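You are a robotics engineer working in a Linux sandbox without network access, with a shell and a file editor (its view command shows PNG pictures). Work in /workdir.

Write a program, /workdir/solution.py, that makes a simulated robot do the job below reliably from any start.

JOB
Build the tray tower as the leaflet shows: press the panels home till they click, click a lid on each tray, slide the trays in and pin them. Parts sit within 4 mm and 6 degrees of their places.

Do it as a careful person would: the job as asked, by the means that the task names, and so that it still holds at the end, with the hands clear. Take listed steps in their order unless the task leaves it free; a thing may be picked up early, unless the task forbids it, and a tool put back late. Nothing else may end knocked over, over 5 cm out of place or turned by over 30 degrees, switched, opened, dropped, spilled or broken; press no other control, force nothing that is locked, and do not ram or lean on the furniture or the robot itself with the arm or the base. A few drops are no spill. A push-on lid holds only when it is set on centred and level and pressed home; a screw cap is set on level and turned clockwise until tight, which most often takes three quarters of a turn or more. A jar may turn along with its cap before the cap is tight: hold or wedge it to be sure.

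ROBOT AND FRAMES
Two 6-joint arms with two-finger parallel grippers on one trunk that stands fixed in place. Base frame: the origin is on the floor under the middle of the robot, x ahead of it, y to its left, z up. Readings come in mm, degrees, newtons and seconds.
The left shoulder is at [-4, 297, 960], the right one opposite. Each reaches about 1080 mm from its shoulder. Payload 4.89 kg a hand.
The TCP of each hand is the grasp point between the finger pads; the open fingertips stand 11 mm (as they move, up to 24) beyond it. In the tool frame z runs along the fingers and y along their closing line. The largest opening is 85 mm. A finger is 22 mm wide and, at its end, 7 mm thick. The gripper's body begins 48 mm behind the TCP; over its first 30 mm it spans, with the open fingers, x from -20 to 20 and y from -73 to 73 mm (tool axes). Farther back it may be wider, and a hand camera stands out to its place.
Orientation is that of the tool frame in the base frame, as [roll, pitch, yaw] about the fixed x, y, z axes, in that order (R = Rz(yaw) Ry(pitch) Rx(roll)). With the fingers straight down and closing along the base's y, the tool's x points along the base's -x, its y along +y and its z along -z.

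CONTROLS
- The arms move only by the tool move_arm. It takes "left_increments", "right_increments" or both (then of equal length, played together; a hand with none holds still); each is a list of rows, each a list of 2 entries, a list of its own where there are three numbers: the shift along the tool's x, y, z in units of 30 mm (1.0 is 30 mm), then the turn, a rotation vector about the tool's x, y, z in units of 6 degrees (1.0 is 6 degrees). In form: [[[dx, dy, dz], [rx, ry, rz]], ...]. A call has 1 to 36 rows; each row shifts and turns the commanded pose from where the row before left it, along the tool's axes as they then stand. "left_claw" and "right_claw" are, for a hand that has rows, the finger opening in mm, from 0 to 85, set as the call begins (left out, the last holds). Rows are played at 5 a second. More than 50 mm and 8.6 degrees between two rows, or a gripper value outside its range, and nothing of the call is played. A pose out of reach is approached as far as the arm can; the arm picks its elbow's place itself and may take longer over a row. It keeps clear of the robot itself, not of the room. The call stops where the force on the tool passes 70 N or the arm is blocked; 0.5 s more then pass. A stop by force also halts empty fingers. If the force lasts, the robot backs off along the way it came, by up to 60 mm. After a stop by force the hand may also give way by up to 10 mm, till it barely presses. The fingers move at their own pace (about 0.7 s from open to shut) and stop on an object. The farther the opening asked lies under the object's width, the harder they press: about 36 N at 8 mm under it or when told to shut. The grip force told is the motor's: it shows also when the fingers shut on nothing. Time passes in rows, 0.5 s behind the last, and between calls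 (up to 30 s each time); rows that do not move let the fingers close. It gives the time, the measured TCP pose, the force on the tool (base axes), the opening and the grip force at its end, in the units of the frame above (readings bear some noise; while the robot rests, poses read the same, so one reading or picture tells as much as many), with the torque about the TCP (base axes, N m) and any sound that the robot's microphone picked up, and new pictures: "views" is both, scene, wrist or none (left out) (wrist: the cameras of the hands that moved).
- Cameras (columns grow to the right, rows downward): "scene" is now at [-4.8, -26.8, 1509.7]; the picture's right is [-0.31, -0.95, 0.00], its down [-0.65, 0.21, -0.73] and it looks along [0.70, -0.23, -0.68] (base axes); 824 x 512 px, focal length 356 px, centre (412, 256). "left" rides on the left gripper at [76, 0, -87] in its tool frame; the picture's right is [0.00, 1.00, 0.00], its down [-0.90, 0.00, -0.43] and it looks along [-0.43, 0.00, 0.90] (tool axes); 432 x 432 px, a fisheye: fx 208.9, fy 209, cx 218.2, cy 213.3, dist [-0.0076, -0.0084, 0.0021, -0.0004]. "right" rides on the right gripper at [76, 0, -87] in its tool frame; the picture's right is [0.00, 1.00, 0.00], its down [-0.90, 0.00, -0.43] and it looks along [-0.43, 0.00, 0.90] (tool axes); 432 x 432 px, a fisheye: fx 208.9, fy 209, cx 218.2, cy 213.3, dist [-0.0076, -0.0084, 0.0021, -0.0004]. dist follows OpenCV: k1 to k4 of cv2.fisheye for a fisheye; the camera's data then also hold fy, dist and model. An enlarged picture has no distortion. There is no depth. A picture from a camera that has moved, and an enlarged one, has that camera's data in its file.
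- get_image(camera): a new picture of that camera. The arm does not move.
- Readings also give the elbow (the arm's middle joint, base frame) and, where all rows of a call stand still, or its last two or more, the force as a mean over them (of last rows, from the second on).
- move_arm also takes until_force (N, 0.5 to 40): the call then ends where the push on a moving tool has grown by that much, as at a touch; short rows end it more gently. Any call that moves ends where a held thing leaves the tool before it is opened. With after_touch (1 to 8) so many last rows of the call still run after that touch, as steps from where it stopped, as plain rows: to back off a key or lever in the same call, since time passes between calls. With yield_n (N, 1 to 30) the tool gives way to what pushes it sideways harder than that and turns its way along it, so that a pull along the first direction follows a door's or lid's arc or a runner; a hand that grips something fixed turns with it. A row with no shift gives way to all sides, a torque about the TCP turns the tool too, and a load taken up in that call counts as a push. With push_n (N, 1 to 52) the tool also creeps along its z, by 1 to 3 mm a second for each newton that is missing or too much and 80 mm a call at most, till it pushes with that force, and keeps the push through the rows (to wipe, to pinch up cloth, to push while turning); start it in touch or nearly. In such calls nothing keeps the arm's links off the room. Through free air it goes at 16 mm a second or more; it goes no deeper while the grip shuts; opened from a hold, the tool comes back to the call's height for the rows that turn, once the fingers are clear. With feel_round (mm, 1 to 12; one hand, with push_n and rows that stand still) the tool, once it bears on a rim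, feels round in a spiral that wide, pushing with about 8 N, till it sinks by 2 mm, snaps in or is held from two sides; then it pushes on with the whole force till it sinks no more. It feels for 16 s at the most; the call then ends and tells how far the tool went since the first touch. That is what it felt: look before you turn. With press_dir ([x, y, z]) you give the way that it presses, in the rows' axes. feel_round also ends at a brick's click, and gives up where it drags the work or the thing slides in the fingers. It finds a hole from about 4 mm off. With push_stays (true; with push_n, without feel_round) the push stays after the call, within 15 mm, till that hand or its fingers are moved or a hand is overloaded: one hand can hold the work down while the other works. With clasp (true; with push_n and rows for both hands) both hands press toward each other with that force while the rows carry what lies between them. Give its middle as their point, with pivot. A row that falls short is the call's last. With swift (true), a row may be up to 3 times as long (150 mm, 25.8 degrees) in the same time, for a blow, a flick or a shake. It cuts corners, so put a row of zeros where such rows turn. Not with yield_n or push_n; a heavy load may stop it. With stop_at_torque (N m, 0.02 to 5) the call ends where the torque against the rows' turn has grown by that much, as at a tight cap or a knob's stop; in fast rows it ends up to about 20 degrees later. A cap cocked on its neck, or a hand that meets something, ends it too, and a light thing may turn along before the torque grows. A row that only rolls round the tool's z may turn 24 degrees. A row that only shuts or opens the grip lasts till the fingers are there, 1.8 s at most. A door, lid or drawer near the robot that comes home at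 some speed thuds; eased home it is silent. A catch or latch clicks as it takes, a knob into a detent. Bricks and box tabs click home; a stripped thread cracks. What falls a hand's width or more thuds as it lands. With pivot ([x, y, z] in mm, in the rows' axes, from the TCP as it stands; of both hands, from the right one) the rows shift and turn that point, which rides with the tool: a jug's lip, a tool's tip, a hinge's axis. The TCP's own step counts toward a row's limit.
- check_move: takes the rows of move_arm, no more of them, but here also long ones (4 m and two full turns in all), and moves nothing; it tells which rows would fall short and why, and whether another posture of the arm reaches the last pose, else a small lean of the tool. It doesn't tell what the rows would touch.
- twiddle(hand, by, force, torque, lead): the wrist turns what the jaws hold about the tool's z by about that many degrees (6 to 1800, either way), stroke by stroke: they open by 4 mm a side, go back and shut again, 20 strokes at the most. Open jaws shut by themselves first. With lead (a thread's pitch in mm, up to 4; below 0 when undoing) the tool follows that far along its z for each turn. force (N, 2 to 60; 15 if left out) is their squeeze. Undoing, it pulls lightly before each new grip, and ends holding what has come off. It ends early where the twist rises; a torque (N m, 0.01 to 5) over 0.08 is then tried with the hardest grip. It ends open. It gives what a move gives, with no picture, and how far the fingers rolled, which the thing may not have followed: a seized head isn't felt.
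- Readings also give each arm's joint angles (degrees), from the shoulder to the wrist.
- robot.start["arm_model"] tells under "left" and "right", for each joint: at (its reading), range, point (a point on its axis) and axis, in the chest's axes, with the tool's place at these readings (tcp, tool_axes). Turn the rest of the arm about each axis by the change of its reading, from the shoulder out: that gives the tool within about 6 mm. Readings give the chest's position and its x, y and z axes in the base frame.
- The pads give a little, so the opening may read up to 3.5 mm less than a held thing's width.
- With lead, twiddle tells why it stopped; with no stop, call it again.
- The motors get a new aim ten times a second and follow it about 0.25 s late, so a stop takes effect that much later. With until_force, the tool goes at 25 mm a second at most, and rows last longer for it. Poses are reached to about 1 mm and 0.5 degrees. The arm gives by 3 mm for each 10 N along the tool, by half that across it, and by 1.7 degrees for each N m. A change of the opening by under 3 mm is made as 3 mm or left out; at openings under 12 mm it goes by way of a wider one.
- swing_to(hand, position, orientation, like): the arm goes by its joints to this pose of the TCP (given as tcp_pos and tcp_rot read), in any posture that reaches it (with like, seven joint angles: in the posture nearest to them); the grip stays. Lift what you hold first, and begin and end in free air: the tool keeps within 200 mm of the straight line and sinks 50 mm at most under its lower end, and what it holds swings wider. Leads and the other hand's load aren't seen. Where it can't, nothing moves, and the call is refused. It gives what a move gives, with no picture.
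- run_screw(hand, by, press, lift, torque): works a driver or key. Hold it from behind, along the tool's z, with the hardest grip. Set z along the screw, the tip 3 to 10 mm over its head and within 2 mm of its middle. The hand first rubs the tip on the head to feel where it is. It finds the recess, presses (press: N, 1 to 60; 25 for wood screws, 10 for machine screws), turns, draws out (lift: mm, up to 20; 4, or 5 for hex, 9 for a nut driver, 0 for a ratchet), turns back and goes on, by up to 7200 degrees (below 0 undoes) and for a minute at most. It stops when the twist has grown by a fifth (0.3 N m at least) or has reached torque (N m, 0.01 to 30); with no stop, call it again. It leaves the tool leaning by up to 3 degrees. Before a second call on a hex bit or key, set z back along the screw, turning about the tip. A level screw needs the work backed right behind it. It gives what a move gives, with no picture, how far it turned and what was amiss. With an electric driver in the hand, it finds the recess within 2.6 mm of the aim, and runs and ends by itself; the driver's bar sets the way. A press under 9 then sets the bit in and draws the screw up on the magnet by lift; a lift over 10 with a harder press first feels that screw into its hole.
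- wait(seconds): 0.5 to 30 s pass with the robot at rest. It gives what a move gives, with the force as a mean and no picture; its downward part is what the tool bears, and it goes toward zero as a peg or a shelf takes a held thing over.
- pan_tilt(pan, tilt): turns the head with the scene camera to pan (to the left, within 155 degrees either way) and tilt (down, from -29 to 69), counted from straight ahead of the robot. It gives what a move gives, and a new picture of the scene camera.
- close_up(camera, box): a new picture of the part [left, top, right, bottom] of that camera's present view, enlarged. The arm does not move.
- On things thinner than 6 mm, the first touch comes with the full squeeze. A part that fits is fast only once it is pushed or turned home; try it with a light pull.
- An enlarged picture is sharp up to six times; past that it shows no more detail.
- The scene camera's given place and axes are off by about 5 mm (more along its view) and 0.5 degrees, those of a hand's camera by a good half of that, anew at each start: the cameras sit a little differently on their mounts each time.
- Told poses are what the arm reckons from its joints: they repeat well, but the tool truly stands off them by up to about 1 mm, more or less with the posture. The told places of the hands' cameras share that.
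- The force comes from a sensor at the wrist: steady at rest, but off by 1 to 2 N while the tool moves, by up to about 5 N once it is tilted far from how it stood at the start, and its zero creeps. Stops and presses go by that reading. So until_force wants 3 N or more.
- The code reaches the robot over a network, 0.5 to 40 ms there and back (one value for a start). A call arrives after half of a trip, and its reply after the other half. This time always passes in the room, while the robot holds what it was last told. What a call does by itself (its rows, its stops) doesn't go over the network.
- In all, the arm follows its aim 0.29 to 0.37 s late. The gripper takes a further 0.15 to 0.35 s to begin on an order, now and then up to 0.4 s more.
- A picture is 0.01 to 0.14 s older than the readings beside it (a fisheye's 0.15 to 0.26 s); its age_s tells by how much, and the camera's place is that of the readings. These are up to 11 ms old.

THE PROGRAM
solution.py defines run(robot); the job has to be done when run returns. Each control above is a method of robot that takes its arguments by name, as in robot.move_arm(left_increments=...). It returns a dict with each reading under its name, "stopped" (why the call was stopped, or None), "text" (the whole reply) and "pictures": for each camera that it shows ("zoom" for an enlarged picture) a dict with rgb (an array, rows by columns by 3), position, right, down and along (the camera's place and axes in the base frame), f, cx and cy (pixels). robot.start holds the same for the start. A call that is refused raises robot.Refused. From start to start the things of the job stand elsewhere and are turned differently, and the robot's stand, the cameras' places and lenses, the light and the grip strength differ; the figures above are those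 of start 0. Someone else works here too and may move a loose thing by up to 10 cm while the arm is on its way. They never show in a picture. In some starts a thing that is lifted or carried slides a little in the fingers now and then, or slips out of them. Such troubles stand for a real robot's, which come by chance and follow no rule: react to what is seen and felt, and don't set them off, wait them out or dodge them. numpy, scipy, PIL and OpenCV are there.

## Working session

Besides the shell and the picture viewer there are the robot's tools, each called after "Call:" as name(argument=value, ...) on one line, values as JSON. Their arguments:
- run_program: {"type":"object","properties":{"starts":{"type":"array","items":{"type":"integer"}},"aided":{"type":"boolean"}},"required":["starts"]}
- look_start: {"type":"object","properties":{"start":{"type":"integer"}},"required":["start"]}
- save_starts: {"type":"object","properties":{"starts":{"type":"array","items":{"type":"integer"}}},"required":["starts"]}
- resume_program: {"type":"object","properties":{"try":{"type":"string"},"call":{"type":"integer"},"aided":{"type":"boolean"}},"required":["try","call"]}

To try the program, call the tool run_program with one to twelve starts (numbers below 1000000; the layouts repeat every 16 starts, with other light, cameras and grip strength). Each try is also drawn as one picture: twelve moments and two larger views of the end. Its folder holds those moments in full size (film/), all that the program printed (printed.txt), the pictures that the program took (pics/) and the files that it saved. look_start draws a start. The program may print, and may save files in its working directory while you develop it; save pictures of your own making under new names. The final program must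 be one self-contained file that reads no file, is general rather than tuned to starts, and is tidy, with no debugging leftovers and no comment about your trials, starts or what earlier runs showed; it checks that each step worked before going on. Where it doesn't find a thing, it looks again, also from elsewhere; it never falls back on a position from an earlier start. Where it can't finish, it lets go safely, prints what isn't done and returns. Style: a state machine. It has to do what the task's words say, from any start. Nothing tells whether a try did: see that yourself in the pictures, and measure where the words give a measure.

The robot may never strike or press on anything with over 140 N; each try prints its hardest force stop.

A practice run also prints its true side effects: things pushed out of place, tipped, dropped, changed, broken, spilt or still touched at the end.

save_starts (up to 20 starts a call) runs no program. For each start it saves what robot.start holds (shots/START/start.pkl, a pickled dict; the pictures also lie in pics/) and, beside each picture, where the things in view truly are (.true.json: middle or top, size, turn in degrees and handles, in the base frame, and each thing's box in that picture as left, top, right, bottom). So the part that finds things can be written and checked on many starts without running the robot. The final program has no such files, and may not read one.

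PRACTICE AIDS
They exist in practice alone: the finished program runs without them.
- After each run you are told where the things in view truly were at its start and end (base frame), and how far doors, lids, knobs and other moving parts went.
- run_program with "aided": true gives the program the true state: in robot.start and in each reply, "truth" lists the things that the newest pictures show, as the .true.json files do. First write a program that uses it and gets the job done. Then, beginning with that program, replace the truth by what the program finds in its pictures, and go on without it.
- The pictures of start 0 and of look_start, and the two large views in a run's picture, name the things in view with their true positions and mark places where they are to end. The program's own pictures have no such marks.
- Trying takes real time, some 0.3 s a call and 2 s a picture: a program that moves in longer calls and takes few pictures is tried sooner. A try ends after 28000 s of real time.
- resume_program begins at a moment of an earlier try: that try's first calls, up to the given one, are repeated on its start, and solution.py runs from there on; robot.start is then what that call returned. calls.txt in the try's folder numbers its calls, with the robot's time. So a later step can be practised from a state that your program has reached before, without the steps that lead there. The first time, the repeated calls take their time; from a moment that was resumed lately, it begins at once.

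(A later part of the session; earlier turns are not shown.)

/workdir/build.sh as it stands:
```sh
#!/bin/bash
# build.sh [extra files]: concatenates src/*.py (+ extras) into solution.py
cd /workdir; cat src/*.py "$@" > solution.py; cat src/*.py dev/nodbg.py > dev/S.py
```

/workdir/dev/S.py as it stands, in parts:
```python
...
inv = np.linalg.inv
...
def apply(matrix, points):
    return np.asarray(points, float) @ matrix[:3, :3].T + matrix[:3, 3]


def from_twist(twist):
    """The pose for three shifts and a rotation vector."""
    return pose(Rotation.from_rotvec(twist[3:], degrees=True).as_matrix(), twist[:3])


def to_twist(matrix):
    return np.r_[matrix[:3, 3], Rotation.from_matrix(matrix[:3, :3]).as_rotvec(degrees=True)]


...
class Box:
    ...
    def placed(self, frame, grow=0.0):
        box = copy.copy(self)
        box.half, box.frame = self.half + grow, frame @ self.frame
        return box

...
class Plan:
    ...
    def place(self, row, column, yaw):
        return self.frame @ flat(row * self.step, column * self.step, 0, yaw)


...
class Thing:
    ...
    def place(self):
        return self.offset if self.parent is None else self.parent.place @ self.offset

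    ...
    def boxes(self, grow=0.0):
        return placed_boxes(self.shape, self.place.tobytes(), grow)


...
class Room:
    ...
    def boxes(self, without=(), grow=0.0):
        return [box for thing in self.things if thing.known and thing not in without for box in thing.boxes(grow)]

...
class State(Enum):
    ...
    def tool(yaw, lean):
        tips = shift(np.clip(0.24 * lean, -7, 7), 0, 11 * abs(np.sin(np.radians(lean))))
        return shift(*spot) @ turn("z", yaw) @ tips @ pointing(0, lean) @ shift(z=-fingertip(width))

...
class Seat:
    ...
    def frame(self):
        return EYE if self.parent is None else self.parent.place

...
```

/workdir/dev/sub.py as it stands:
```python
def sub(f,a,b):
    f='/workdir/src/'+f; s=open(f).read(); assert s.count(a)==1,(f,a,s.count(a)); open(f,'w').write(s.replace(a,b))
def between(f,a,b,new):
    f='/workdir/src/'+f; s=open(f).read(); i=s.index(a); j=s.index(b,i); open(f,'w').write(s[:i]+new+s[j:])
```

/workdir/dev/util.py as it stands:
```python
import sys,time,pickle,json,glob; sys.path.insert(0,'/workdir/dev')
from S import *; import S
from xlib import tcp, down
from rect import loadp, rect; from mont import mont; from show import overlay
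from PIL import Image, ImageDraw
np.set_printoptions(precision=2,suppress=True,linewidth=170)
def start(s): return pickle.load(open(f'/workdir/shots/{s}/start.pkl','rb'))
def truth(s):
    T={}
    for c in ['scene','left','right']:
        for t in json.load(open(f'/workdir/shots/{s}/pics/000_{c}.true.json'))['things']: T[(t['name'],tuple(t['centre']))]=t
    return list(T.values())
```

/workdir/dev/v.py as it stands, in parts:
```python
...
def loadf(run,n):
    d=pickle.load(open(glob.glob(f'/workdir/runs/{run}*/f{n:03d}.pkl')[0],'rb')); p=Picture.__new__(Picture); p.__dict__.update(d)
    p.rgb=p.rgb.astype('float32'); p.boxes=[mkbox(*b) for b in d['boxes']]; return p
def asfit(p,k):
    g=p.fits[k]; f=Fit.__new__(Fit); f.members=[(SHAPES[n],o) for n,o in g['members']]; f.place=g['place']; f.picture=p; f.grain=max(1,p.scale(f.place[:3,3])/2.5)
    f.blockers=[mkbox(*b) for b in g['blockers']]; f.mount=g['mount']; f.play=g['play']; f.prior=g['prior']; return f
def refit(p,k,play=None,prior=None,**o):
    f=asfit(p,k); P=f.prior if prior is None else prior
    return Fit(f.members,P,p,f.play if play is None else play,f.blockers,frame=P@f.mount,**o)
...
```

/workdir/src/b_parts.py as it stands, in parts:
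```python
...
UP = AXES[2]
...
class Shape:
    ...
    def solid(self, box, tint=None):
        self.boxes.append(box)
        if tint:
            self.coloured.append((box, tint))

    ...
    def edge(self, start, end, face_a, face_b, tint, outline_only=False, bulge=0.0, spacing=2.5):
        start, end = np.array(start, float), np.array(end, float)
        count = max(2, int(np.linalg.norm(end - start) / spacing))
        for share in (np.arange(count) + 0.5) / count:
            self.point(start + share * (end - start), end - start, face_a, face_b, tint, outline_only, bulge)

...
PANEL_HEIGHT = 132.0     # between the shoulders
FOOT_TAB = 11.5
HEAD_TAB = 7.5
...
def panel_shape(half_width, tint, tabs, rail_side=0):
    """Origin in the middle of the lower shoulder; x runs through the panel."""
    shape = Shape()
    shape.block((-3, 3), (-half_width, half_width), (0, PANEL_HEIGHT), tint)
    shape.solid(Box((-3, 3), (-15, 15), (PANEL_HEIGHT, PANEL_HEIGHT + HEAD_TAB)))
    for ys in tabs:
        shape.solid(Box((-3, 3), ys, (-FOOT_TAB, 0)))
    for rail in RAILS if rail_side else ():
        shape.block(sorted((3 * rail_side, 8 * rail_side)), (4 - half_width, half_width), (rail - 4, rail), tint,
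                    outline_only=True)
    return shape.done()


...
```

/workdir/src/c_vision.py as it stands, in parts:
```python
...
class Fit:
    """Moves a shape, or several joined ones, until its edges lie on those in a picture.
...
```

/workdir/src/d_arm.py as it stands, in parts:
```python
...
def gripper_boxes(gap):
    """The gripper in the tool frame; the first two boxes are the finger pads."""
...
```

```bash
cd /workdir/dev; python3 - <<'E'
from sub import *
sub('b_parts.py',"""    for ys in tabs:
        shape.solid(Box((-3, 3), ys, (-FOOT_TAB, 0)))
""","""    for ys in tabs:
        shape.solid(Box((-3, 3), ys, (-FOOT_TAB, 0)))
    for side in (1, -1):   # a held panel is seen edge on, where only the edges across it tell how it sits
        for y, z, half, face in ((half_width, 0, 2.2, -UP), (half_width, PANEL_HEIGHT, 2.2, UP), (15, PANEL_HEIGHT, 2, UP),
                                 (13, PANEL_HEIGHT + HEAD_TAB, 0.6, UP)):
            shape.edge((-half, side * y, z), (half, side * y, z), face, (0, side, 0), tint, spacing=half / 4)
""")
E
cd ..; ./build.sh dev/dbg.py; cd dev; cat > t3.py <<'E'
from v import *
def test(run,n):
    p=loadf(run,n); g=asfit(p,0); out=[]
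    fr=g.prior@g.mount
    for play in ((0.7,0.5,0.7,0.3,0.5,0.3),(14,0.7,18,0.4,12,0.4)):
        f=refit(p,0,play=play)
        out.append('%s q%.2f a%.2f'%(to_twist(inv(fr)@f.place@inv(g.prior)@fr)[[0,1,2,4]].round(1),f.quality,f.agreement))
    print(run,n,p.fits[0]['name'][1],' | '.join(out))
    # false priors: the thing has slid, the belief has not
    for tw in ((0,0,-3,0,0,0),(0,0,-8,0,0,0),(2,0,0,0,0,0),(0,0,0,0,3,0),(0,0,-4,0,-6,0)):
        if n in (15,16): break
        P=fr@from_twist(np.array(tw,float))@inv(fr)@g.prior; out=[]
        for play in ((0.7,0.5,0.7,0.3,0.5,0.3),(14,0.7,18,0.4,12,0.4)):
            f=Fit(g.members,P,p,play,frame=fr)
            out.append('%s q%.2f a%.2f'%(to_twist(inv(fr)@f.place@inv(g.prior)@fr)[[0,2,4]].round(1),f.quality,f.agreement))
        print('      ',tw,' | '.join(out))
for run,n in (('015_start32',13),('015_start32',14),('015_start32',15),('015_start32',16),('015_start34',9),('015_start34',13),('015_start34',17),('015_start34',18)): test(run,n)
E
python3 t3.py
```

```text
015_start32 13 back [-1.1  0.  -0.1  0.3] q0.99 a0.99 | [-1.3 -0.   0.1  0.3] q0.99 a0.99
       (0, 0, -3, 0, 0, 0) [ 0.1 -1.5 -0.3] q0.90 a0.92 | [-1.3  0.1  0.3] q0.99 a0.99
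       (0, 0, -8, 0, 0, 0) [-0.2 -6.9  0.1] q0.92 a0.83 | [-1.3  0.1  0.3] q0.99 a0.99
       (2, 0, 0, 0, 0, 0) [ 2.1  0.9 -1.3] q0.93 a0.83 | [-1.3  0.1  0.3] q0.99 a0.99
       (0, 0, 0, 0, 3, 0) [-0.5  0.2  2.7] q0.73 a0.74 | [-1.3  0.1  0.3] q0.99 a0.99
       (0, 0, -4, 0, -6, 0) [-0.6 -4.9 -5.8] q0.61 a0.59 | [-1.3  0.1  0.3] q0.99 a0.99
015_start32 14 back [-0.1 -0.   0.   0.1] q0.80 a0.84 | [-0.5 -0.   0.4  0.3] q0.81 a0.84
       (0, 0, -3, 0, 0, 0) [ 1.1 -1.7 -0.3] q0.85 a0.83 | [-0.5  0.4  0.3] q0.81 a0.84
       (0, 0, -8, 0, 0, 0) [ 1.  -7.4  0. ] q0.72 a0.62 | [-0.5  0.4  0.3] q0.81 a0.84
       (2, 0, 0, 0, 0, 0) [ 0.6 -0.7 -0.1] q0.81 a0.85 | [-0.5  0.4  0.3] q0.81 a0.84
       (0, 0, 0, 0, 3, 0) [0.4 0.3 2.9] q0.68 a0.70 | [-0.5  0.4  0.3] q0.81 a0.84
       (0, 0, -4, 0, -6, 0) [-0.2 -3.7 -5.3] q0.66 a0.59 | [-0.5  0.4  0.3] q0.81 a0.84
015_start32 15 back [1.2 0.1 0.9 0.3] q0.86 a0.74 | [ -2.6   0.1 -14.6   3. ] q0.92 a0.92
015_start32 16 back [ 0.1 -0.3  0.7  0.1] q0.72 a0.62 | [ 0.7 -0.3  0.7 -2.6] q0.87 a0.79
015_start34 9 back [-0.1  0.1  0.2 -0. ] q0.91 a0.88 | [-0.3  0.1  0.5  0.1] q0.92 a0.89
       (0, 0, -3, 0, 0, 0) [ 0.6 -1.3 -0.3] q0.96 a0.87 | [-0.3  0.5  0.1] q0.92 a0.89
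       (0, 0, -8, 0, 0, 0) [ 1.1 -6.7 -0.3] q0.87 a0.75 | [-0.3  0.5  0.1] q0.92 a0.89
       (2, 0, 0, 0, 0, 0) [ 0.3 -0.4 -0.2] q0.91 a0.88 | [-0.3  0.5  0.1] q0.92 a0.89
       (0, 0, 0, 0, 3, 0) [-0.3  1.2  2.6] q0.75 a0.71 | [-0.3  0.5  0.1] q0.92 a0.89
       (0, 0, -4, 0, -6, 0) [ 0.6 -4.7 -5.9] q0.68 a0.64 | [-0.2  0.4  0. ] q0.91 a0.89
015_start34 13 purple [-0.1  0.1 -0.2  0.1] q0.86 a0.78 | [-0.1  0.1 -0.2  0.1] q0.86 a0.78
       (0, 0, -3, 0, 0, 0) [ 0.3 -1.1 -0. ] q0.78 a0.77 | [-0.1 -0.3  0.1] q0.86 a0.79
       (0, 0, -8, 0, 0, 0) [ 1.3 -7.1 -0.1] q0.75 a0.63 | [-0.1 -0.2  0.1] q0.86 a0.78
       (2, 0, 0, 0, 0, 0) [-0.  -0.3  0.1] q0.86 a0.77 | [-0.1 -0.2  0.1] q0.86 a0.78
       (0, 0, 0, 0, 3, 0) [-0.6 -1.2  2. ] q0.77 a0.67 | [-0.1 -0.2  0.1] q0.86 a0.78
       (0, 0, -4, 0, -6, 0) [ 0.3 -4.7 -5.7] q0.66 a0.65 | [-0.1 -0.2  0.1] q0.86 a0.78
015_start34 17 teal [ 0.   0.1  0.1 -0.1] q0.91 a0.94 | [ 0.   0.1  0.1 -0.1] q0.90 a0.94
       (0, 0, -3, 0, 0, 0) [ 0.2 -0.3 -0.2] q0.90 a0.94 | [ 0.   0.1 -0.1] q0.90 a0.94
       (0, 0, -8, 0, 0, 0) [ 0.8 -7.  -0.3] q0.61 a0.66 | [ 0.   0.1 -0.1] q0.90 a0.94
       (2, 0, 0, 0, 0, 0) [ 0.1  0.  -0.1] q0.90 a0.94 | [ 0.   0.1 -0.1] q0.90 a0.94
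       (0, 0, 0, 0, 3, 0) [-0.   0.2  0. ] q0.90 a0.94 | [ 0.   0.1 -0.1] q0.90 a0.94
       (0, 0, -4, 0, -6, 0) [-0.1 -4.2 -5.4] q0.76 a0.74 | [-0.   0.1 -0.1] q0.90 a0.94
015_start34 18 teal [ 0.2 -0.2 -0.6  0.4] q0.87 a0.91 | [ 0.4 -0.2 -0.8  0.4] q0.87 a0.91
       (0, 0, -3, 0, 0, 0) [ 0.7 -1.5  0.3] q0.89 a0.91 | [ 0.4 -0.8  0.4] q0.87 a0.91
       (0, 0, -8, 0, 0, 0) [ 0.9 -7.7  0.3] q0.60 a0.65 | [ 0.4 -0.8  0.4] q0.87 a0.91
       (2, 0, 0, 0, 0, 0) [ 0.4 -0.8  0.4] q0.87 a0.91 | [ 0.4 -0.9  0.4] q0.87 a0.91
       (0, 0, 0, 0, 3, 0) [-0.4  0.1  0.8] q0.88 a0.86 | [ 0.4 -0.8  0.4] q0.87 a0.91
       (0, 0, -4, 0, -6, 0) [-0.  -4.3 -5.5] q0.67 a0.70 | [ 0.4 -0.8  0.4] q0.87 a0.91
```

```bash
cd /workdir; grep -E "load (green|yellow|red|blue|top|pin)|move " runs/015_start34/printed.txt | cut -c1-150; cd dev; python3 v.py 015_start34 36 37 47 69 70 74
```

```text
   move back base right (10, 6, 24, 1.0, False) 23.51 30.00 
   move purple base right (0, 6, 24, 0.0, False) 30.00 30.00 
   move teal base right (10, 6, 24, 1.0, False) 18.88 30.00 
   move top base right (0, 14, 31, 0.0, False) 24.56 24.00 
   load top firm [ 0.46  0.25 -0.27 -0.08 -0.31 -0.06] 0.87 0.93 0.93 82 #23.0
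   load top firm [-0.01 -0.1   0.07 -0.03  0.13 -0.  ] 0.94 0.97 0.97 81 #24.0
   move lid 1 green right (10, 36, 53, 3.0, False) 30.00 18.75 
   move green base right (25, 26, 40, 3.5, False) 5.58 6.51 
   load green firm [-0.32  0.12 -1.2   0.    0.04 -0.02] 1.00 0.79 0.79 27 #36.0
   load green firm [ 0.33 -0.29  0.28  0.07 -0.09 -0.06] 1.00 0.84 0.84 28 #37.0
   move lid 3 yellow right (0, 12, 29, 0.0, False) 18.54 20.00 
   move yellow base right (15, 26, 40, 2.5, False) 24.30 16.00 
   load yellow firm [ 1.06  0.28 -1.2   0.04 -0.15 -0.04] 1.00 0.98 1.00 32 #46.0
   load yellow firm [-0.56 -0.26  0.42  0.08 -0.07 -0.07] 1.00 1.00 1.00 30 #47.0
   move red None right (30, 33, 48, 5.0, False) 30.00 24.11 
   load red firm [-1.81 -0.22  1.25 -0.06  0.89 -0.1 ] 1.00 1.00 0.99 89 #51.0
   move lid 2 red right (30, 12, 29, 3.0, False) 30.00 17.69 
   move red base right (15, 26, 40, 2.5, False) 21.65 16.00 
   load red firm [-0.66 -0.06  0.67  0.09 -0.49 -0.07] 1.00 0.88 0.88 26 #59.0
   load red firm [-0.1   0.11  0.45  0.02 -0.08 -0.03] 1.00 0.88 0.88 26 #60.0
   move lid 4 blue right (30, 12, 29, 3.0, False) 19.92 24.00 
   move blue base right (10, 26, 40, 2.0, False) 21.84 20.00 
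   load blue firm [-0.61  0.1   0.8  -0.02  0.52  0.02] 1.00 1.00 1.00 9 #69.0
   load blue firm [-0.51  0.16  0.71 -0.03  0.47  0.02] 1.00 0.97 0.97 9 #70.0
   move pin base right (0, 18, 38, 0.0, False) 30.00 16.00 
   load pin firm [-0.06  0.09 -0.04 -0.4   0.19 -0.  ] 0.92 0.92 0.77 73 #74.0
```

View /workdir/m0.png

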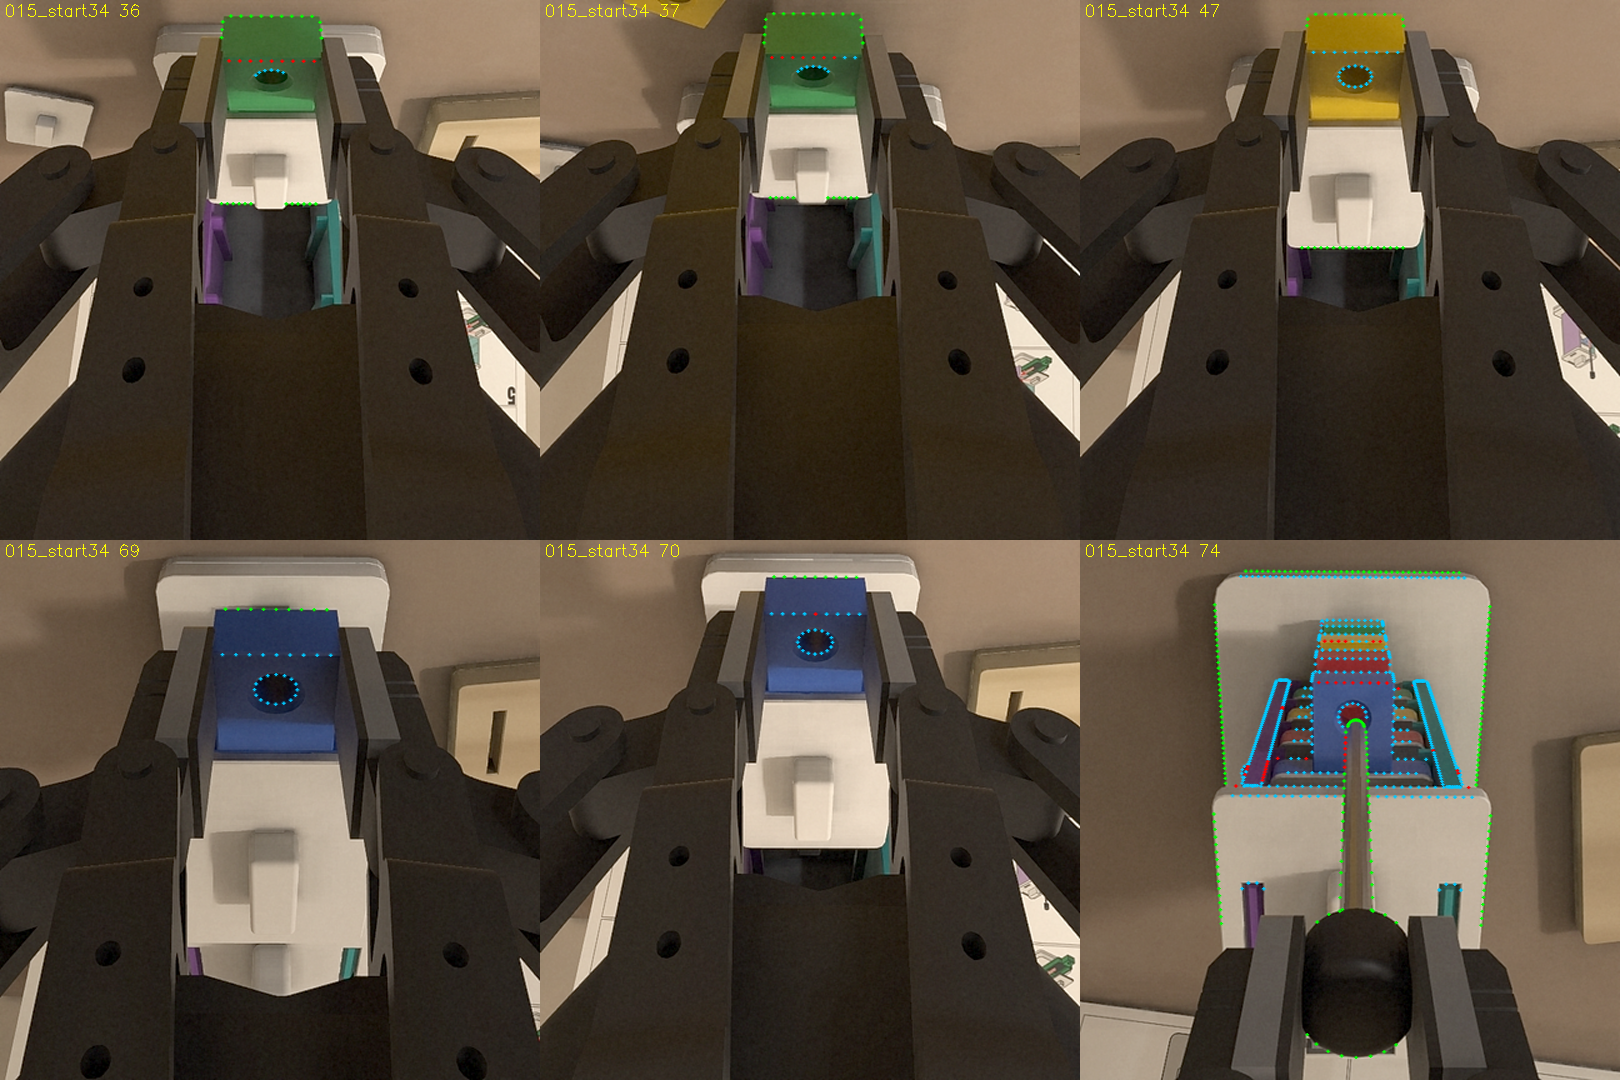

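```bash
cd /workdir; cat src/d_arm.py; sed -n 60,155p src/a_geometry.py
```

```text
# ---------------------------------------------------------------- the shape of the robot

HANDS = ("left", "right")
CAMERA = shift(76.4, 0, -86.4) @ turn("y", -25.5) @ turn("z", 90)
OPEN = 85.0


def fingertip(gap):
    """How far the fingertips stand beyond the TCP at this opening."""
    return 11 + 0.95 * (np.sqrt(57.15 ** 2 - (gap / 2 - 5) ** 2) - 43.1)


def gripper_boxes(gap):
    """The gripper in the tool frame; the first two boxes are the finger pads."""
    tip, half = fingertip(gap), gap / 2
    pads, rest = [], []
    for side in (1, -1):
        pads.append(Box((-11, 11), (side * half, side * (half + 7.5)), (tip - 38, tip)))
        rest.append(Box((-8, 8), (side * (half + 7), side * (half + 14)), (tip - 41, tip - 6)))
        rest.append(Box((-14, 14), (side * (half + 2), side * (half + 33)), (tip - 56, tip - 40)))
        for near, far in (((half + 8, tip - 47), (13, -80)), ((half + 26, tip - 50), (half / 3 + 50, tip - 101))):
            dy, dz = side * (far[0] - near[0]), far[1] - near[1]
            link = shift(0, side * near[0], near[1]) @ turn("x", np.degrees(np.arctan2(dz, dy)))
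            rest.append(Box((-19, 19), (-5, np.hypot(dy, dz) + 5), (-7, 7), link))
    rest += [Box((-15, 15), (-27, 27), (-70, -48)), Box((-18, 18), (-41, 41), (-100, -66)),
             Box((-37, 37), (-26, 26), (-150, -99)), Box((-26, 26), (-37, 37), (-150, -99)),
             Box((-56, -32), (-17, 17), (-127, -83))]
    camera = Box((-14, 14), (-13, 13), (-29, -1), CAMERA)
    return pads + rest + [camera]


def ball_chain(start, end, radius, count):
    share = np.linspace(0, 1, count)[:, None]
    centres = start[..., None, :] * (1 - share) + end[..., None, :] * share
    return np.concatenate([centres, np.full(centres.shape[:-1] + (1,), float(radius))], axis=-1)


class Arm:
    """Closed-form kinematics of one arm in its elbow-up posture. The left arm is worked out in a mirror."""

    def __init__(self, model, chest):
        points, axes = np.array(model["point"]), np.array(model["axis"])
        self.mirror = np.array([1, -np.sign(points[0, 1]), 1])
        self.foot = (points[0] + chest) * self.mirror
        across = axes[1]
        level = points - np.outer(points @ across, across)
        self.upper = np.linalg.norm(level[3] - level[1])
        self.fore = np.linalg.norm(level[4] - level[3])
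        self.offsets = np.abs((points[[1, 4, 5]] - points[0]) @ across)
        self.wrist = abs((points[6] - points[5]) @ axes[5])
        self.hand = abs((np.array(model["tcp"]) - points[5]) @ axes[6])
        self.limits = np.array(model["range"])[[0, 1, 3, 4, 5, 6]]

    def solve(self, tools):
        """For tool poses: the joint angles, the reach to spare, and balls (x, y, z, radius) that fill the links."""
        x_axis, z_axis, tcp = (tools[..., :3, i] * self.mirror for i in (0, 2, 3))
        centre = tcp - self.hand * z_axis
        span = centre - self.foot
        flat_span = np.maximum(np.hypot(span[..., 0], span[..., 1]), self.offsets[2] + 1)
        pan = np.arctan2(span[..., 1], span[..., 0]) - np.arcsin(self.offsets[2] / flat_span)
        ahead = np.stack([np.cos(pan), np.sin(pan), 0 * pan], axis=-1)
        inward = np.cross(UP, ahead)
        link = unit(np.cross(z_axis, inward))
        wrist = centre - self.wrist * link - self.offsets[2] * inward
        out, up = dot(wrist - self.foot, ahead), (wrist - self.foot)[..., 2]
        length = np.hypot(out, up)
        bend = np.arccos(np.clip((length ** 2 - self.upper ** 2 - self.fore ** 2) / (2 * self.upper * self.fore), -1, 1))
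        lift = np.arctan2(out, up) - np.arctan2(self.fore * np.sin(bend), self.upper + self.fore * np.cos(bend))
        pitch = lift + bend + np.arctan2(link[..., 2], dot(link, ahead))
        swing = np.arccos(np.clip(dot(z_axis, inward), -1, 1))
        roll = np.arctan2(dot(np.cross(-link, x_axis), z_axis), dot(-link, x_axis))
        joints = np.degrees(np.stack([pan, lift, bend, pitch, swing, roll], axis=-1))
        elbow = self.foot + self.upper * (np.sin(lift)[..., None] * ahead + np.cos(lift)[..., None] * UP)
        shoulder_in, fore_in, wrist_in = (offset * inward for offset in self.offsets)
        balls = np.concatenate([
            ball_chain(self.foot + shoulder_in, elbow + shoulder_in, 58, 8),
            ball_chain(elbow + 25 * inward, elbow + 145 * inward, 62, 3),
            ball_chain(elbow + fore_in, wrist + fore_in, 43, 10),
            ball_chain(wrist - 13 * inward, wrist + wrist_in, 45, 5),
            ball_chain(wrist + wrist_in - 15 * link, centre, 44, 4),
            ball_chain(centre - 20 * z_axis, centre + 80 * z_axis, 43, 5)], axis=-2)
        balls[..., :3] *= self.mirror
        return joints, self.upper + self.fore - length, balls

def to_twist(matrix):
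    return np.r_[matrix[:3, 3], Rotation.from_matrix(matrix[:3, :3]).as_rotvec(degrees=True)]


def difference(a, b):
    """The distance and the angle between two poses."""
    twist = to_twist(inv(a) @ b)
    return np.linalg.norm(twist[:3]), np.linalg.norm(twist[3:])


def heading(matrix):
    return np.degrees(np.arctan2(matrix[1, 0], matrix[0, 0]))


def slant(matrix):
    """How far a part's z axis is from the vertical."""
    return np.degrees(np.arccos(np.clip(matrix[2, 2], -1, 1)))


def flat(x, y, z, yaw):
    return shift(x, y, z) @ turn("z", yaw)


def wrap(degrees):
    return (degrees + 180) % 360 - 180


def unit(vectors):
    vectors = np.asarray(vectors, float)
    return vectors / np.maximum(np.linalg.norm(vectors, axis=-1, keepdims=True), 1e-9)


def dot(a, b):
    return np.sum(a * b, axis=-1)


def pointing(yaw, lean=0.0):
    """A tool turned so that its camera trails the heading yaw and its fingers lean ahead."""
    return turn("z", yaw) @ turn("y", 180 - lean)


class Box:
    def __init__(self, xs, ys, zs, frame=EYE):
        limits = np.sort(np.array([xs, ys, zs], float), axis=1)
        self.half = (limits[:, 1] - limits[:, 0]) / 2
        self.frame = frame @ pose(position=limits.mean(axis=1))

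    def placed(self, frame, grow=0.0):
        box = copy.copy(self)
        box.half, box.frame = self.half + grow, frame @ self.frame
        return box

    def wire(self, spacing):
        """Points along the twelve edges."""
        ticks = [np.linspace(-1, 1, max(2, int(np.ceil(2 * h / spacing)) + 1)) for h in self.half]
        grid = np.array(list(itertools.product(*ticks)))
        return apply(self.frame, grid[(np.abs(grid) == 1).sum(axis=1) >= 2] * self.half)


class Boxes:
    """Several boxes, stacked so that they can be tested all at once."""

    def __init__(self, boxes):
        boxes = list(boxes)
        frames = np.array([box.frame for box in boxes]).reshape(-1, 4, 4)
        self.axes, self.centres = frames[:, :3, :3], frames[:, :3, 3]
        self.halves = np.array([box.half for box in boxes]).reshape(-1, 3)
        self.extents = (np.abs(self.axes) @ self.halves[..., None])[..., 0]

    def near(self, groups, reach):
        """The pairs of a group of points and a box that may come within reach of each other."""
        columns = groups.transpose(0, 2, 1)
        low, high = columns.min(axis=2, initial=np.inf) - reach, columns.max(axis=2, initial=-np.inf) + reach
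        return np.nonzero(np.all((self.centres - self.extents < high[:, None])
                                 & (self.centres + self.extents > low[:, None]), axis=2))

    def clearance(self, groups, radii=0.0, reach=30.0):
        """For each group of points, the gap from balls round them to the nearest box, up to reach."""
        group, box = self.near(groups, reach + np.max(radii))
        local = self.axes[box].transpose(0, 2, 1) @ (groups[group] - self.centres[box, None]).transpose(0, 2, 1)
        over = np.abs(local) - self.halves[box, :, None]
        gaps = np.sqrt(np.sum(np.maximum(over, 0) ** 2, axis=1)) + np.minimum(over.max(axis=1), 0) - radii
        least = np.full(len(groups), reach)
        np.minimum.at(least, group, gaps.min(axis=1, initial=reach))
        return least

    def crossed(self, starts, ends):
        """Which of the straight lines run through any of the boxes."""
        hit = np.zeros(starts.shape[:-1], bool)
        for i in self.near(np.vstack([starts.reshape(-1, 3), ends.reshape(-1, 3)])[None], 0)[1]:
            start, way = (starts - self.centres[i]) @ self.axes[i], (ends - starts) @ self.axes[i]
            way = np.where(np.abs(way) < 1e-9, 1e-9, way)
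            middle, half = -start / way, self.halves[i] / np.abs(way)
            hit |= np.maximum((middle - half).max(axis=-1), 0) < np.minimum((middle + half).min(axis=-1), 1)
        return hit
```

```bash
cd /workdir/dev; python3 - <<'E'
from v import *
p=loadf('015_start34',70); g=asfit(p,0); tool=g.prior@g.mount
for row in (246,268,280):
    d=np.array([(218-p.middle[0])/p.focal[0],(row-p.middle[1])/p.focal[1],1]); d=inv(tool)[:3,:3]@p.frame[:3,:3]@d; e=apply(inv(tool),p.eye)
    print(row,np.degrees(np.arctan2(-d[0],d[2])),e,'at x=15:',e+d*(15-e[0])/d[0],'at z=-48',e+d*(-48-e[2])/d[2])
E
```

```text
246 57.2579126943085 [ 75.11  -1.28 -86.52] at x=15: [ 15.    -0.72 -47.87] at z=-48 [ 15.21  -0.72 -48.  ]
268 59.529374103406056 [ 75.11  -1.28 -86.52] at x=15: [ 15.    -0.73 -51.15] at z=-48 [  9.64  -0.68 -48.  ]
280 60.719528786687334 [ 75.11  -1.28 -86.52] at x=15: [ 15.    -0.74 -52.81] at z=-48 [  6.42  -0.66 -48.  ]
```

```bash
cd /workdir/dev; python3 - <<'E'
from sub import *
sub('d_arm.py',"""    rest += [Box((-15, 15), (-27, 27), (-70, -48)), Box((-18, 18), (-41, 41), (-100, -66)),
""","""    rest += [Box((-8, 8), (-27, 27), (-70, -48)), Box((-15, 15), (-27, 27), (-70, -54)),
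             Box((-18, 18), (-41, 41), (-100, -66)),
""")
E
cd ..; ./build.sh dev/dbg.py; cd dev; cat > t3.py <<'E'
from v import *
import re
def regrip(p,tool):
    pad=p.boxes[0]; gap=2*(apply(inv(tool),pad.frame[:3,3])[1]-3.75)
    p.boxes=[b.placed(tool,1.5) for b in gripper_boxes(abs(gap))[:-1]]
def see(members,place,p,tool):
    off=inv(tool)@place
    firm=Fit(members,place,p,(1.5,0.7,1.5,0.4,1,0.4),frame=tool)
    slid=[Fit(members,tool@from_twist(np.array([0,0,z,0,t,0.]))@off,p,(5,0.7,6,0.4,8,0.4),frame=tool) for z in (0,-11,11) for t in (0,-13,13)]
    return firm,slid
for run in sys.argv[1:]:
  for fn in sorted(glob.glob(f'/workdir/runs/{run}/f*.pkl')):
    n=int(fn[-7:-4]); p=loadf(run,n)
    if p.fits[0]['name'][0]!='load' or (run=='015_start32' and n>20): continue
    g=asfit(p,0); tool=g.prior@g.mount; regrip(p,tool); t=time.time()
    firm,slid=see(g.members,g.prior,p,tool)
    d=lambda f: to_twist(inv(tool)@f.place@inv(g.prior)@tool)[[0,2,4]].round(1)
    o=[f for f in slid if np.abs(d(f)-d(slid[0])).max()>2.5]; b=max(o or slid,key=lambda f:f.agreement)
    print(n,'%-7s'%p.fits[0]['name'][1],'firm',d(firm),'%.2f n%d'%(firm.agreement,firm.count),'| near',d(slid[0]),'%.2f'%slid[0].agreement,slid[0].spread[[0,2,4]].round(1),'| other',d(b),'%.2f n%d'%(b.agreement,b.count),'%.1fs'%(time.time()-t))
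E
python3 t3.py 015_start32 015_start34 013_start34
```

```text
13 back    firm [-1.3  0.1  0.3] 0.99 n171 | near [-1.3  0.1  0.3] 0.99 [0.2 0.2 0.1] | other [ 3.3 -1.2 -3.4] 0.78 n173 0.3s
14 back    firm [-0.4  0.3  0.3] 0.84 n173 | near [-0.5  0.4  0.3] 0.84 [0.2 0.3 0.1] | other [  1.7 -13.   -0. ] 0.72 n170 0.2s
15 back    firm [ 2.  -0.4  0. ] 0.78 n173 | near [ 2.1 -0.5 -0. ] 0.79 [0.3 0.4 0.2] | other [ -2.6 -14.6   3. ] 0.92 n146 0.2s
16 back    firm [ 1.9 -0.7 -0.7] 0.66 n173 | near [ 0.7  0.7 -2.6] 0.80 [0.3 0.4 0.2] | other [ -3.9 -14.4   0.6] 0.94 n145 0.2s
17 back    firm [ 1.9 -0.  -0.4] 0.76 n172 | near [ 2.3 -0.5 -0.6] 0.76 [0.3 0.4 0.2] | other [ -4.  -13.6   0.4] 0.98 n145 0.2s
18 back    firm [ 2.5 -0.5 -1.3] 0.67 n172 | near [ 1.   1.3 -3.4] 0.69 [0.3 0.4 0.2] | other [ -3.5 -14.   -0.3] 0.94 n144 0.2s
20 back    firm [ 2.9 -0.8 -0.6] 0.61 n173 | near [ 0.3  2.1 -3.6] 0.70 [0.3 0.4 0.2] | other [ -4.  -13.2  -0.6] 0.79 n144 0.2s
9 back    firm [-0.2  0.3  0. ] 0.90 n171 | near [-0.3  0.5  0.1] 0.89 [0.3 0.5 0.1] | other [ 5.2 -8.5 -7. ] 0.79 n174 0.2s
10 back    firm [0.1 0.2 0. ] 0.86 n170 | near [0.1 0.1 0. ] 0.87 [0.3 0.5 0.2] | other [-3.2 -6.5  1.9] 0.76 n169 0.2s
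13 purple  firm [-0.1 -0.2  0.1] 0.78 n217 | near [-2.4  0.7  1. ] 0.78 [0.2 0.2 0.1] | other [-0.6  0.  -1.8] 0.78 n212 0.4s
14 purple  firm [ 0.2 -0.4 -0. ] 0.81 n217 | near [ 0.2 -0.4 -0. ] 0.82 [0.1 0.2 0.1] | other [ 0.9 -4.8 -4.1] 0.71 n207 0.4s
17 teal    firm [ 0.   0.1 -0.1] 0.94 n217 | near [ 0.   0.1 -0.1] 0.94 [0.1 0.2 0.1] | other [-1.9  6.2  0.7] 0.84 n219 0.3s
18 teal    firm [ 0.3 -0.7  0.4] 0.91 n217 | near [ 0.4 -0.8  0.4] 0.91 [0.2 0.2 0.1] | other [-1.3  4.4  1.1] 0.83 n218 0.3s
19 teal    firm [ 0.5 -1.4  0.6] 0.91 n217 | near [ 0.5 -1.4  0.6] 0.90 [0.1 0.2 0.1] | other [-1.2  4.1  1.4] 0.81 n214 0.3s
20 teal    firm [ 0.8 -1.4  0.6] 0.92 n218 | near [ 0.8 -1.4  0.6] 0.92 [0.1 0.2 0.1] | other [-2.4  8.6  2. ] 0.81 n214 0.3s
23 top     firm [ 0.5 -0.3 -0.3] 0.93 n164 | near [ 0.5 -0.3 -0.3] 0.93 [0.1 0.1 0.2] | other [  6.2  -0.5 -14.6] 0.66 n141 0.2s
24 top     firm [-0.   0.1  0.1] 0.97 n163 | near [-0.   0.1  0.2] 0.97 [0.1 0.1 0.2] | other [ 0.3 -0.7  7.7] 0.45 n168 0.2s
27 lid 1   firm [-0.  -0.1 -0. ] 1.00 n74 | near [-0.  -0.1 -0. ] 1.00 [0.1 0.2 0.2] | other [ 1.8 -0.9 -6.5] 0.81 n73 0.2s
28 lid 1   firm [ 0.  -0.2 -0. ] 1.00 n74 | near [ 0.  -0.2 -0. ] 1.00 [0.1 0.2 0.2] | other [ 1.2 -0.8 -4.5] 0.88 n74 0.2s
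29 lid 1   firm [ 0.8 -1.3 -3.2] 1.00 n73 | near [ 0.9 -1.3 -3.5] 1.00 [0.1 0.2 0.2] | other [10.4 -2.6  0.3] 0.71 n78 0.2s
30 lid 1   firm [ 0.5  0.1 -0.4] 1.00 n74 | near [ 0.5  0.1 -0.5] 1.00 [0.1 0.2 0.2] | other [ 3.7 -1.9 -9.8] 0.77 n73 0.2s
31 lid 1   firm [ 0.8 -0.4 -3.2] 1.00 n73 | near [ 0.9 -0.3 -3.5] 1.00 [0.1 0.2 0.3] | other [  5.1  -3.  -14.2] 0.74 n72 0.2s
32 lid 1   firm [ 0.2 -0.3 -0.5] 1.00 n73 | near [ 0.2 -0.3 -0.5] 1.00 [0.1 0.2 0.3] | other [  6.   -3.9 -14.4] 0.73 n71 0.2s
36 green   firm [-0.3 -1.2  0. ] 0.79 n42 | near [-0.5 -0.7 -0.1] 0.79 [0.5 0.9 0.2] | other [ 2.8 15.  14.3] 0.76 n25 0.2s
37 green   firm [ 0.3  0.3 -0.1] 0.84 n44 | near [ 0.1  0.7 -0.2] 0.83 [0.5 0.9 0.2] | other [ 5.4 13.1 14.6] 0.76 n25 0.3s
41 lid 3   firm [-0.3  0.1  0.4] 0.90 n59 | near [-0.3  0.1  0.5] 0.90 [0.2 0.2 0.3] | other [ -0.8  13.2 -10.4] 0.36 n55 0.1s
42 lid 3   firm [-0.6 -0.1 -0. ] 0.97 n59 | near [-0.6 -0.1 -0. ] 1.00 [0.1 0.2 0.3] | other [  0.9  12.8 -12.3] 0.40 n55 0.1s
46 yellow  firm [ 1.1 -1.2 -0.2] 0.98 n57 | near [ 0.8 -0.7 -0.3] 1.00 [0.5 0.8 0.2] | other [ 1.  16.3 21.3] 0.73 n26 0.3s
47 yellow  firm [-0.6  0.4 -0.1] 1.00 n55 | near [-1.   1.2 -0.3] 1.00 [0.6 1.  0.3] | other [  2.3   3.2 -12.9] 0.63 n43 0.4s
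51 red     firm [-1.8  1.3  0.9] 1.00 n89 | near [-1.6  0.8  1.2] 0.99 [0.3 0.5 0.3] | other [-2.8  3.5 -0.3] 0.94 n87 0.2s
54 lid 2   firm [-0.5 -0.3 -0.1] 1.00 n68 | near [-0.5 -0.3 -0.1] 1.00 [0.1 0.2 0.2] | other [-7.3  3.6 -0.1] 1.00 n41 0.1s
55 lid 2   firm [ 0.   0.6 -0.1] 1.00 n68 | near [ 0.   0.6 -0.1] 1.00 [0.1 0.2 0.2] | other [ 5.9 -2.8 -0.1] 0.76 n72 0.1s
59 red     firm [-0.7  0.7 -0.5] 0.88 n51 | near [-1.2  1.6 -0.7] 0.88 [0.5 0.8 0.2] | other [ 2.  -1.5 -5. ] 0.66 n53 0.3s
60 red     firm [-0.1  0.5 -0.1] 0.88 n51 | near [-0.3  0.8 -0.2] 0.88 [0.6 1.  0.3] | other [  3.8   2.4 -12.7] 0.63 n43 0.3s
64 lid 4   firm [-0.6  0.  -0.3] 0.97 n68 | near [-0.7  0.  -0.3] 0.97 [0.1 0.2 0.2] | other [-6.8  3.5 -0.4] 0.95 n40 0.1s
65 lid 4   firm [-0.2 -0.4  0.1] 1.00 n66 | near [-0.2 -0.4  0.1] 1.00 [0.1 0.2 0.2] | other [-6.2  3.1  0.3] 0.89 n45 0.1s
69 blue    firm [ 0.3 -0.5  0. ] 0.82 n51 | near [-0.8  1.7 -0.7] 0.78 [0.5 0.8 0.3] | other [  3.8   1.4 -12. ] 0.63 n43 0.3s
70 blue    firm [-0.2  0.8 -0.4] 0.98 n51 | near [-0.7  1.7 -0.7] 1.00 [0.5 0.9 0.3] | other [  5.   11.9 -10.1] 0.49 n53 0.3s
74 pin     firm [-0.1 -0.   0.2] 0.92 n73 | near [-1.7  0.9  3.1] 0.77 [0.5 0.6 0.2] | other [-0.4  0.3  0.3] 0.92 n73 0.2s
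10 back    firm [-0.1 -0.4  0.1] 0.88 n172 | near [-0.2 -0.2  0.2] 0.88 [0.3 0.5 0.1] | other [ -5.7 -13.7   3.4] 0.89 n141 0.2s
11 back    firm [-0.9  0.9  0.1] 0.86 n169 | near [-0.9  1.   0.2] 0.86 [0.4 0.6 0.2] | other [-2.4 -4.5  1.1] 0.77 n168 0.2s
14 purple  firm [ 0.1 -0.5  0.1] 0.80 n213 | near [ 0.1 -0.6  0.1] 0.80 [0.1 0.2 0.1] | other [ 1.8 -8.2 -4.2] 0.74 n200 0.4s
15 purple  firm [-1.3  1.7  0.5] 0.79 n214 | near [-1.4  1.8  0.6] 0.78 [0.2 0.2 0.1] | other [ 2.2  0.6 -3.3] 0.79 n210 0.3s
18 teal    firm [-0.1  1.1  0. ] 0.94 n216 | near [-0.1  1.1  0. ] 0.94 [0.1 0.2 0.1] | other [-1.7  6.3  0.7] 0.83 n219 0.4s
19 teal    firm [ 1.  -1.6  0.7] 0.93 n216 | near [ 1.1 -1.7  0.7] 0.92 [0.1 0.2 0.1] | other [-4.5  0.5  3.3] 0.81 n210 0.3s
22 top     firm [ 0.3 -0.2 -0.2] 0.93 n160 | near [ 0.3 -0.2 -0.2] 0.93 [0.1 0.1 0.2] | other [ 2.3 -5.1 -2.5] 0.65 n151 0.2s
23 top     firm [ 0.  -0.3  0. ] 0.95 n161 | near [ 0.  -0.3  0. ] 0.95 [0.1 0.1 0.2] | other [ 4.8 -0.5 -8.2] 0.52 n153 0.2s
26 green   firm [0.6 0.2 0.1] 0.99 n97 | near [0.5 0.3 0.2] 0.99 [0.3 0.4 0.5] | other [-3.7  6.1 18.6] 0.46 n90 0.1s
29 lid 3   firm [ 0.8  0.2 -0.2] 0.95 n60 | near [ 0.8  0.2 -0.3] 0.95 [0.2 0.2 0.4] | other [ 8.4  0.1 -0.9] 0.82 n66 0.1s
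30 lid 3   firm [ 0.1 -0.2  0.1] 1.00 n60 | near [ 0.1 -0.2  0.1] 1.00 [0.1 0.2 0.3] | other [  1.   11.  -10.5] 0.39 n56 0.1s
33 green   firm [ 0.1 -0.6 -0. ] 0.93 n45 | near [-0.2  0.  -0.2] 0.91 [0.4 0.8 0.2] | other [ 5.  12.8 14.8] 0.76 n25 0.2s
34 green   firm [ 0.   0.3 -0.1] 0.91 n45 | near [-0.   0.4 -0.1] 0.89 [0.4 0.8 0.2] | other [ 4.2 15.1 14.7] 0.72 n25 0.2s
38 lid 2   firm [-0.1  0.  -0.1] 0.98 n64 | near [-0.1  0.  -0.1] 0.98 [0.1 0.2 0.2] | other [-3.   3.3 -0. ] 0.65 n62 0.1s
39 lid 2   firm [-0.2  0.1  0. ] 1.00 n64 | near [-0.2  0.   0. ] 1.00 [0.1 0.2 0.2] | other [ 4.8 -1.8 -0.1] 0.90 n69 0.1s
42 yellow  firm [ 0.3 -0.1 -0.5] 1.00 n55 | near [ 0.5 -0.5 -0.4] 1.00 [0.5 0.9 0.3] | other [  3.9   1.9 -13.1] 0.62 n45 0.2s
44 yellow  firm [ 0.7 -0.3 -0.4] 0.30 n53 | near [-0.5 -3.4  8.2] 0.40 [0.7 1.  0.4] | other [ 5.3 10.3 20.8] 0.81 n26 0.2s
50 yellow  firm [-1.8 -1.6 -1.1] 0.24 n51 | near [-3.4 -4.8  9.9] 0.43 [0.9 1.1 0.3] | other [-2.3 -7.  13.6] 0.72 n36 0.2s
52 yellow  firm [-1.8 -1.7 -1.1] 0.27 n51 | near [  1.4 -10.7   3.5] 0.39 [0.8 1.  0.4] | other [ 6.3 13.7 20.1] 0.62 n13 0.2s
54 yellow  firm [ 1.2  1.4 -0.1] 0.15 n55 | near [-0.7 -8.   1.4] 0.51 [0.7 1.  0.3] | other [ 4.1  2.4 16.5] 0.54 n26 0.2s
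```

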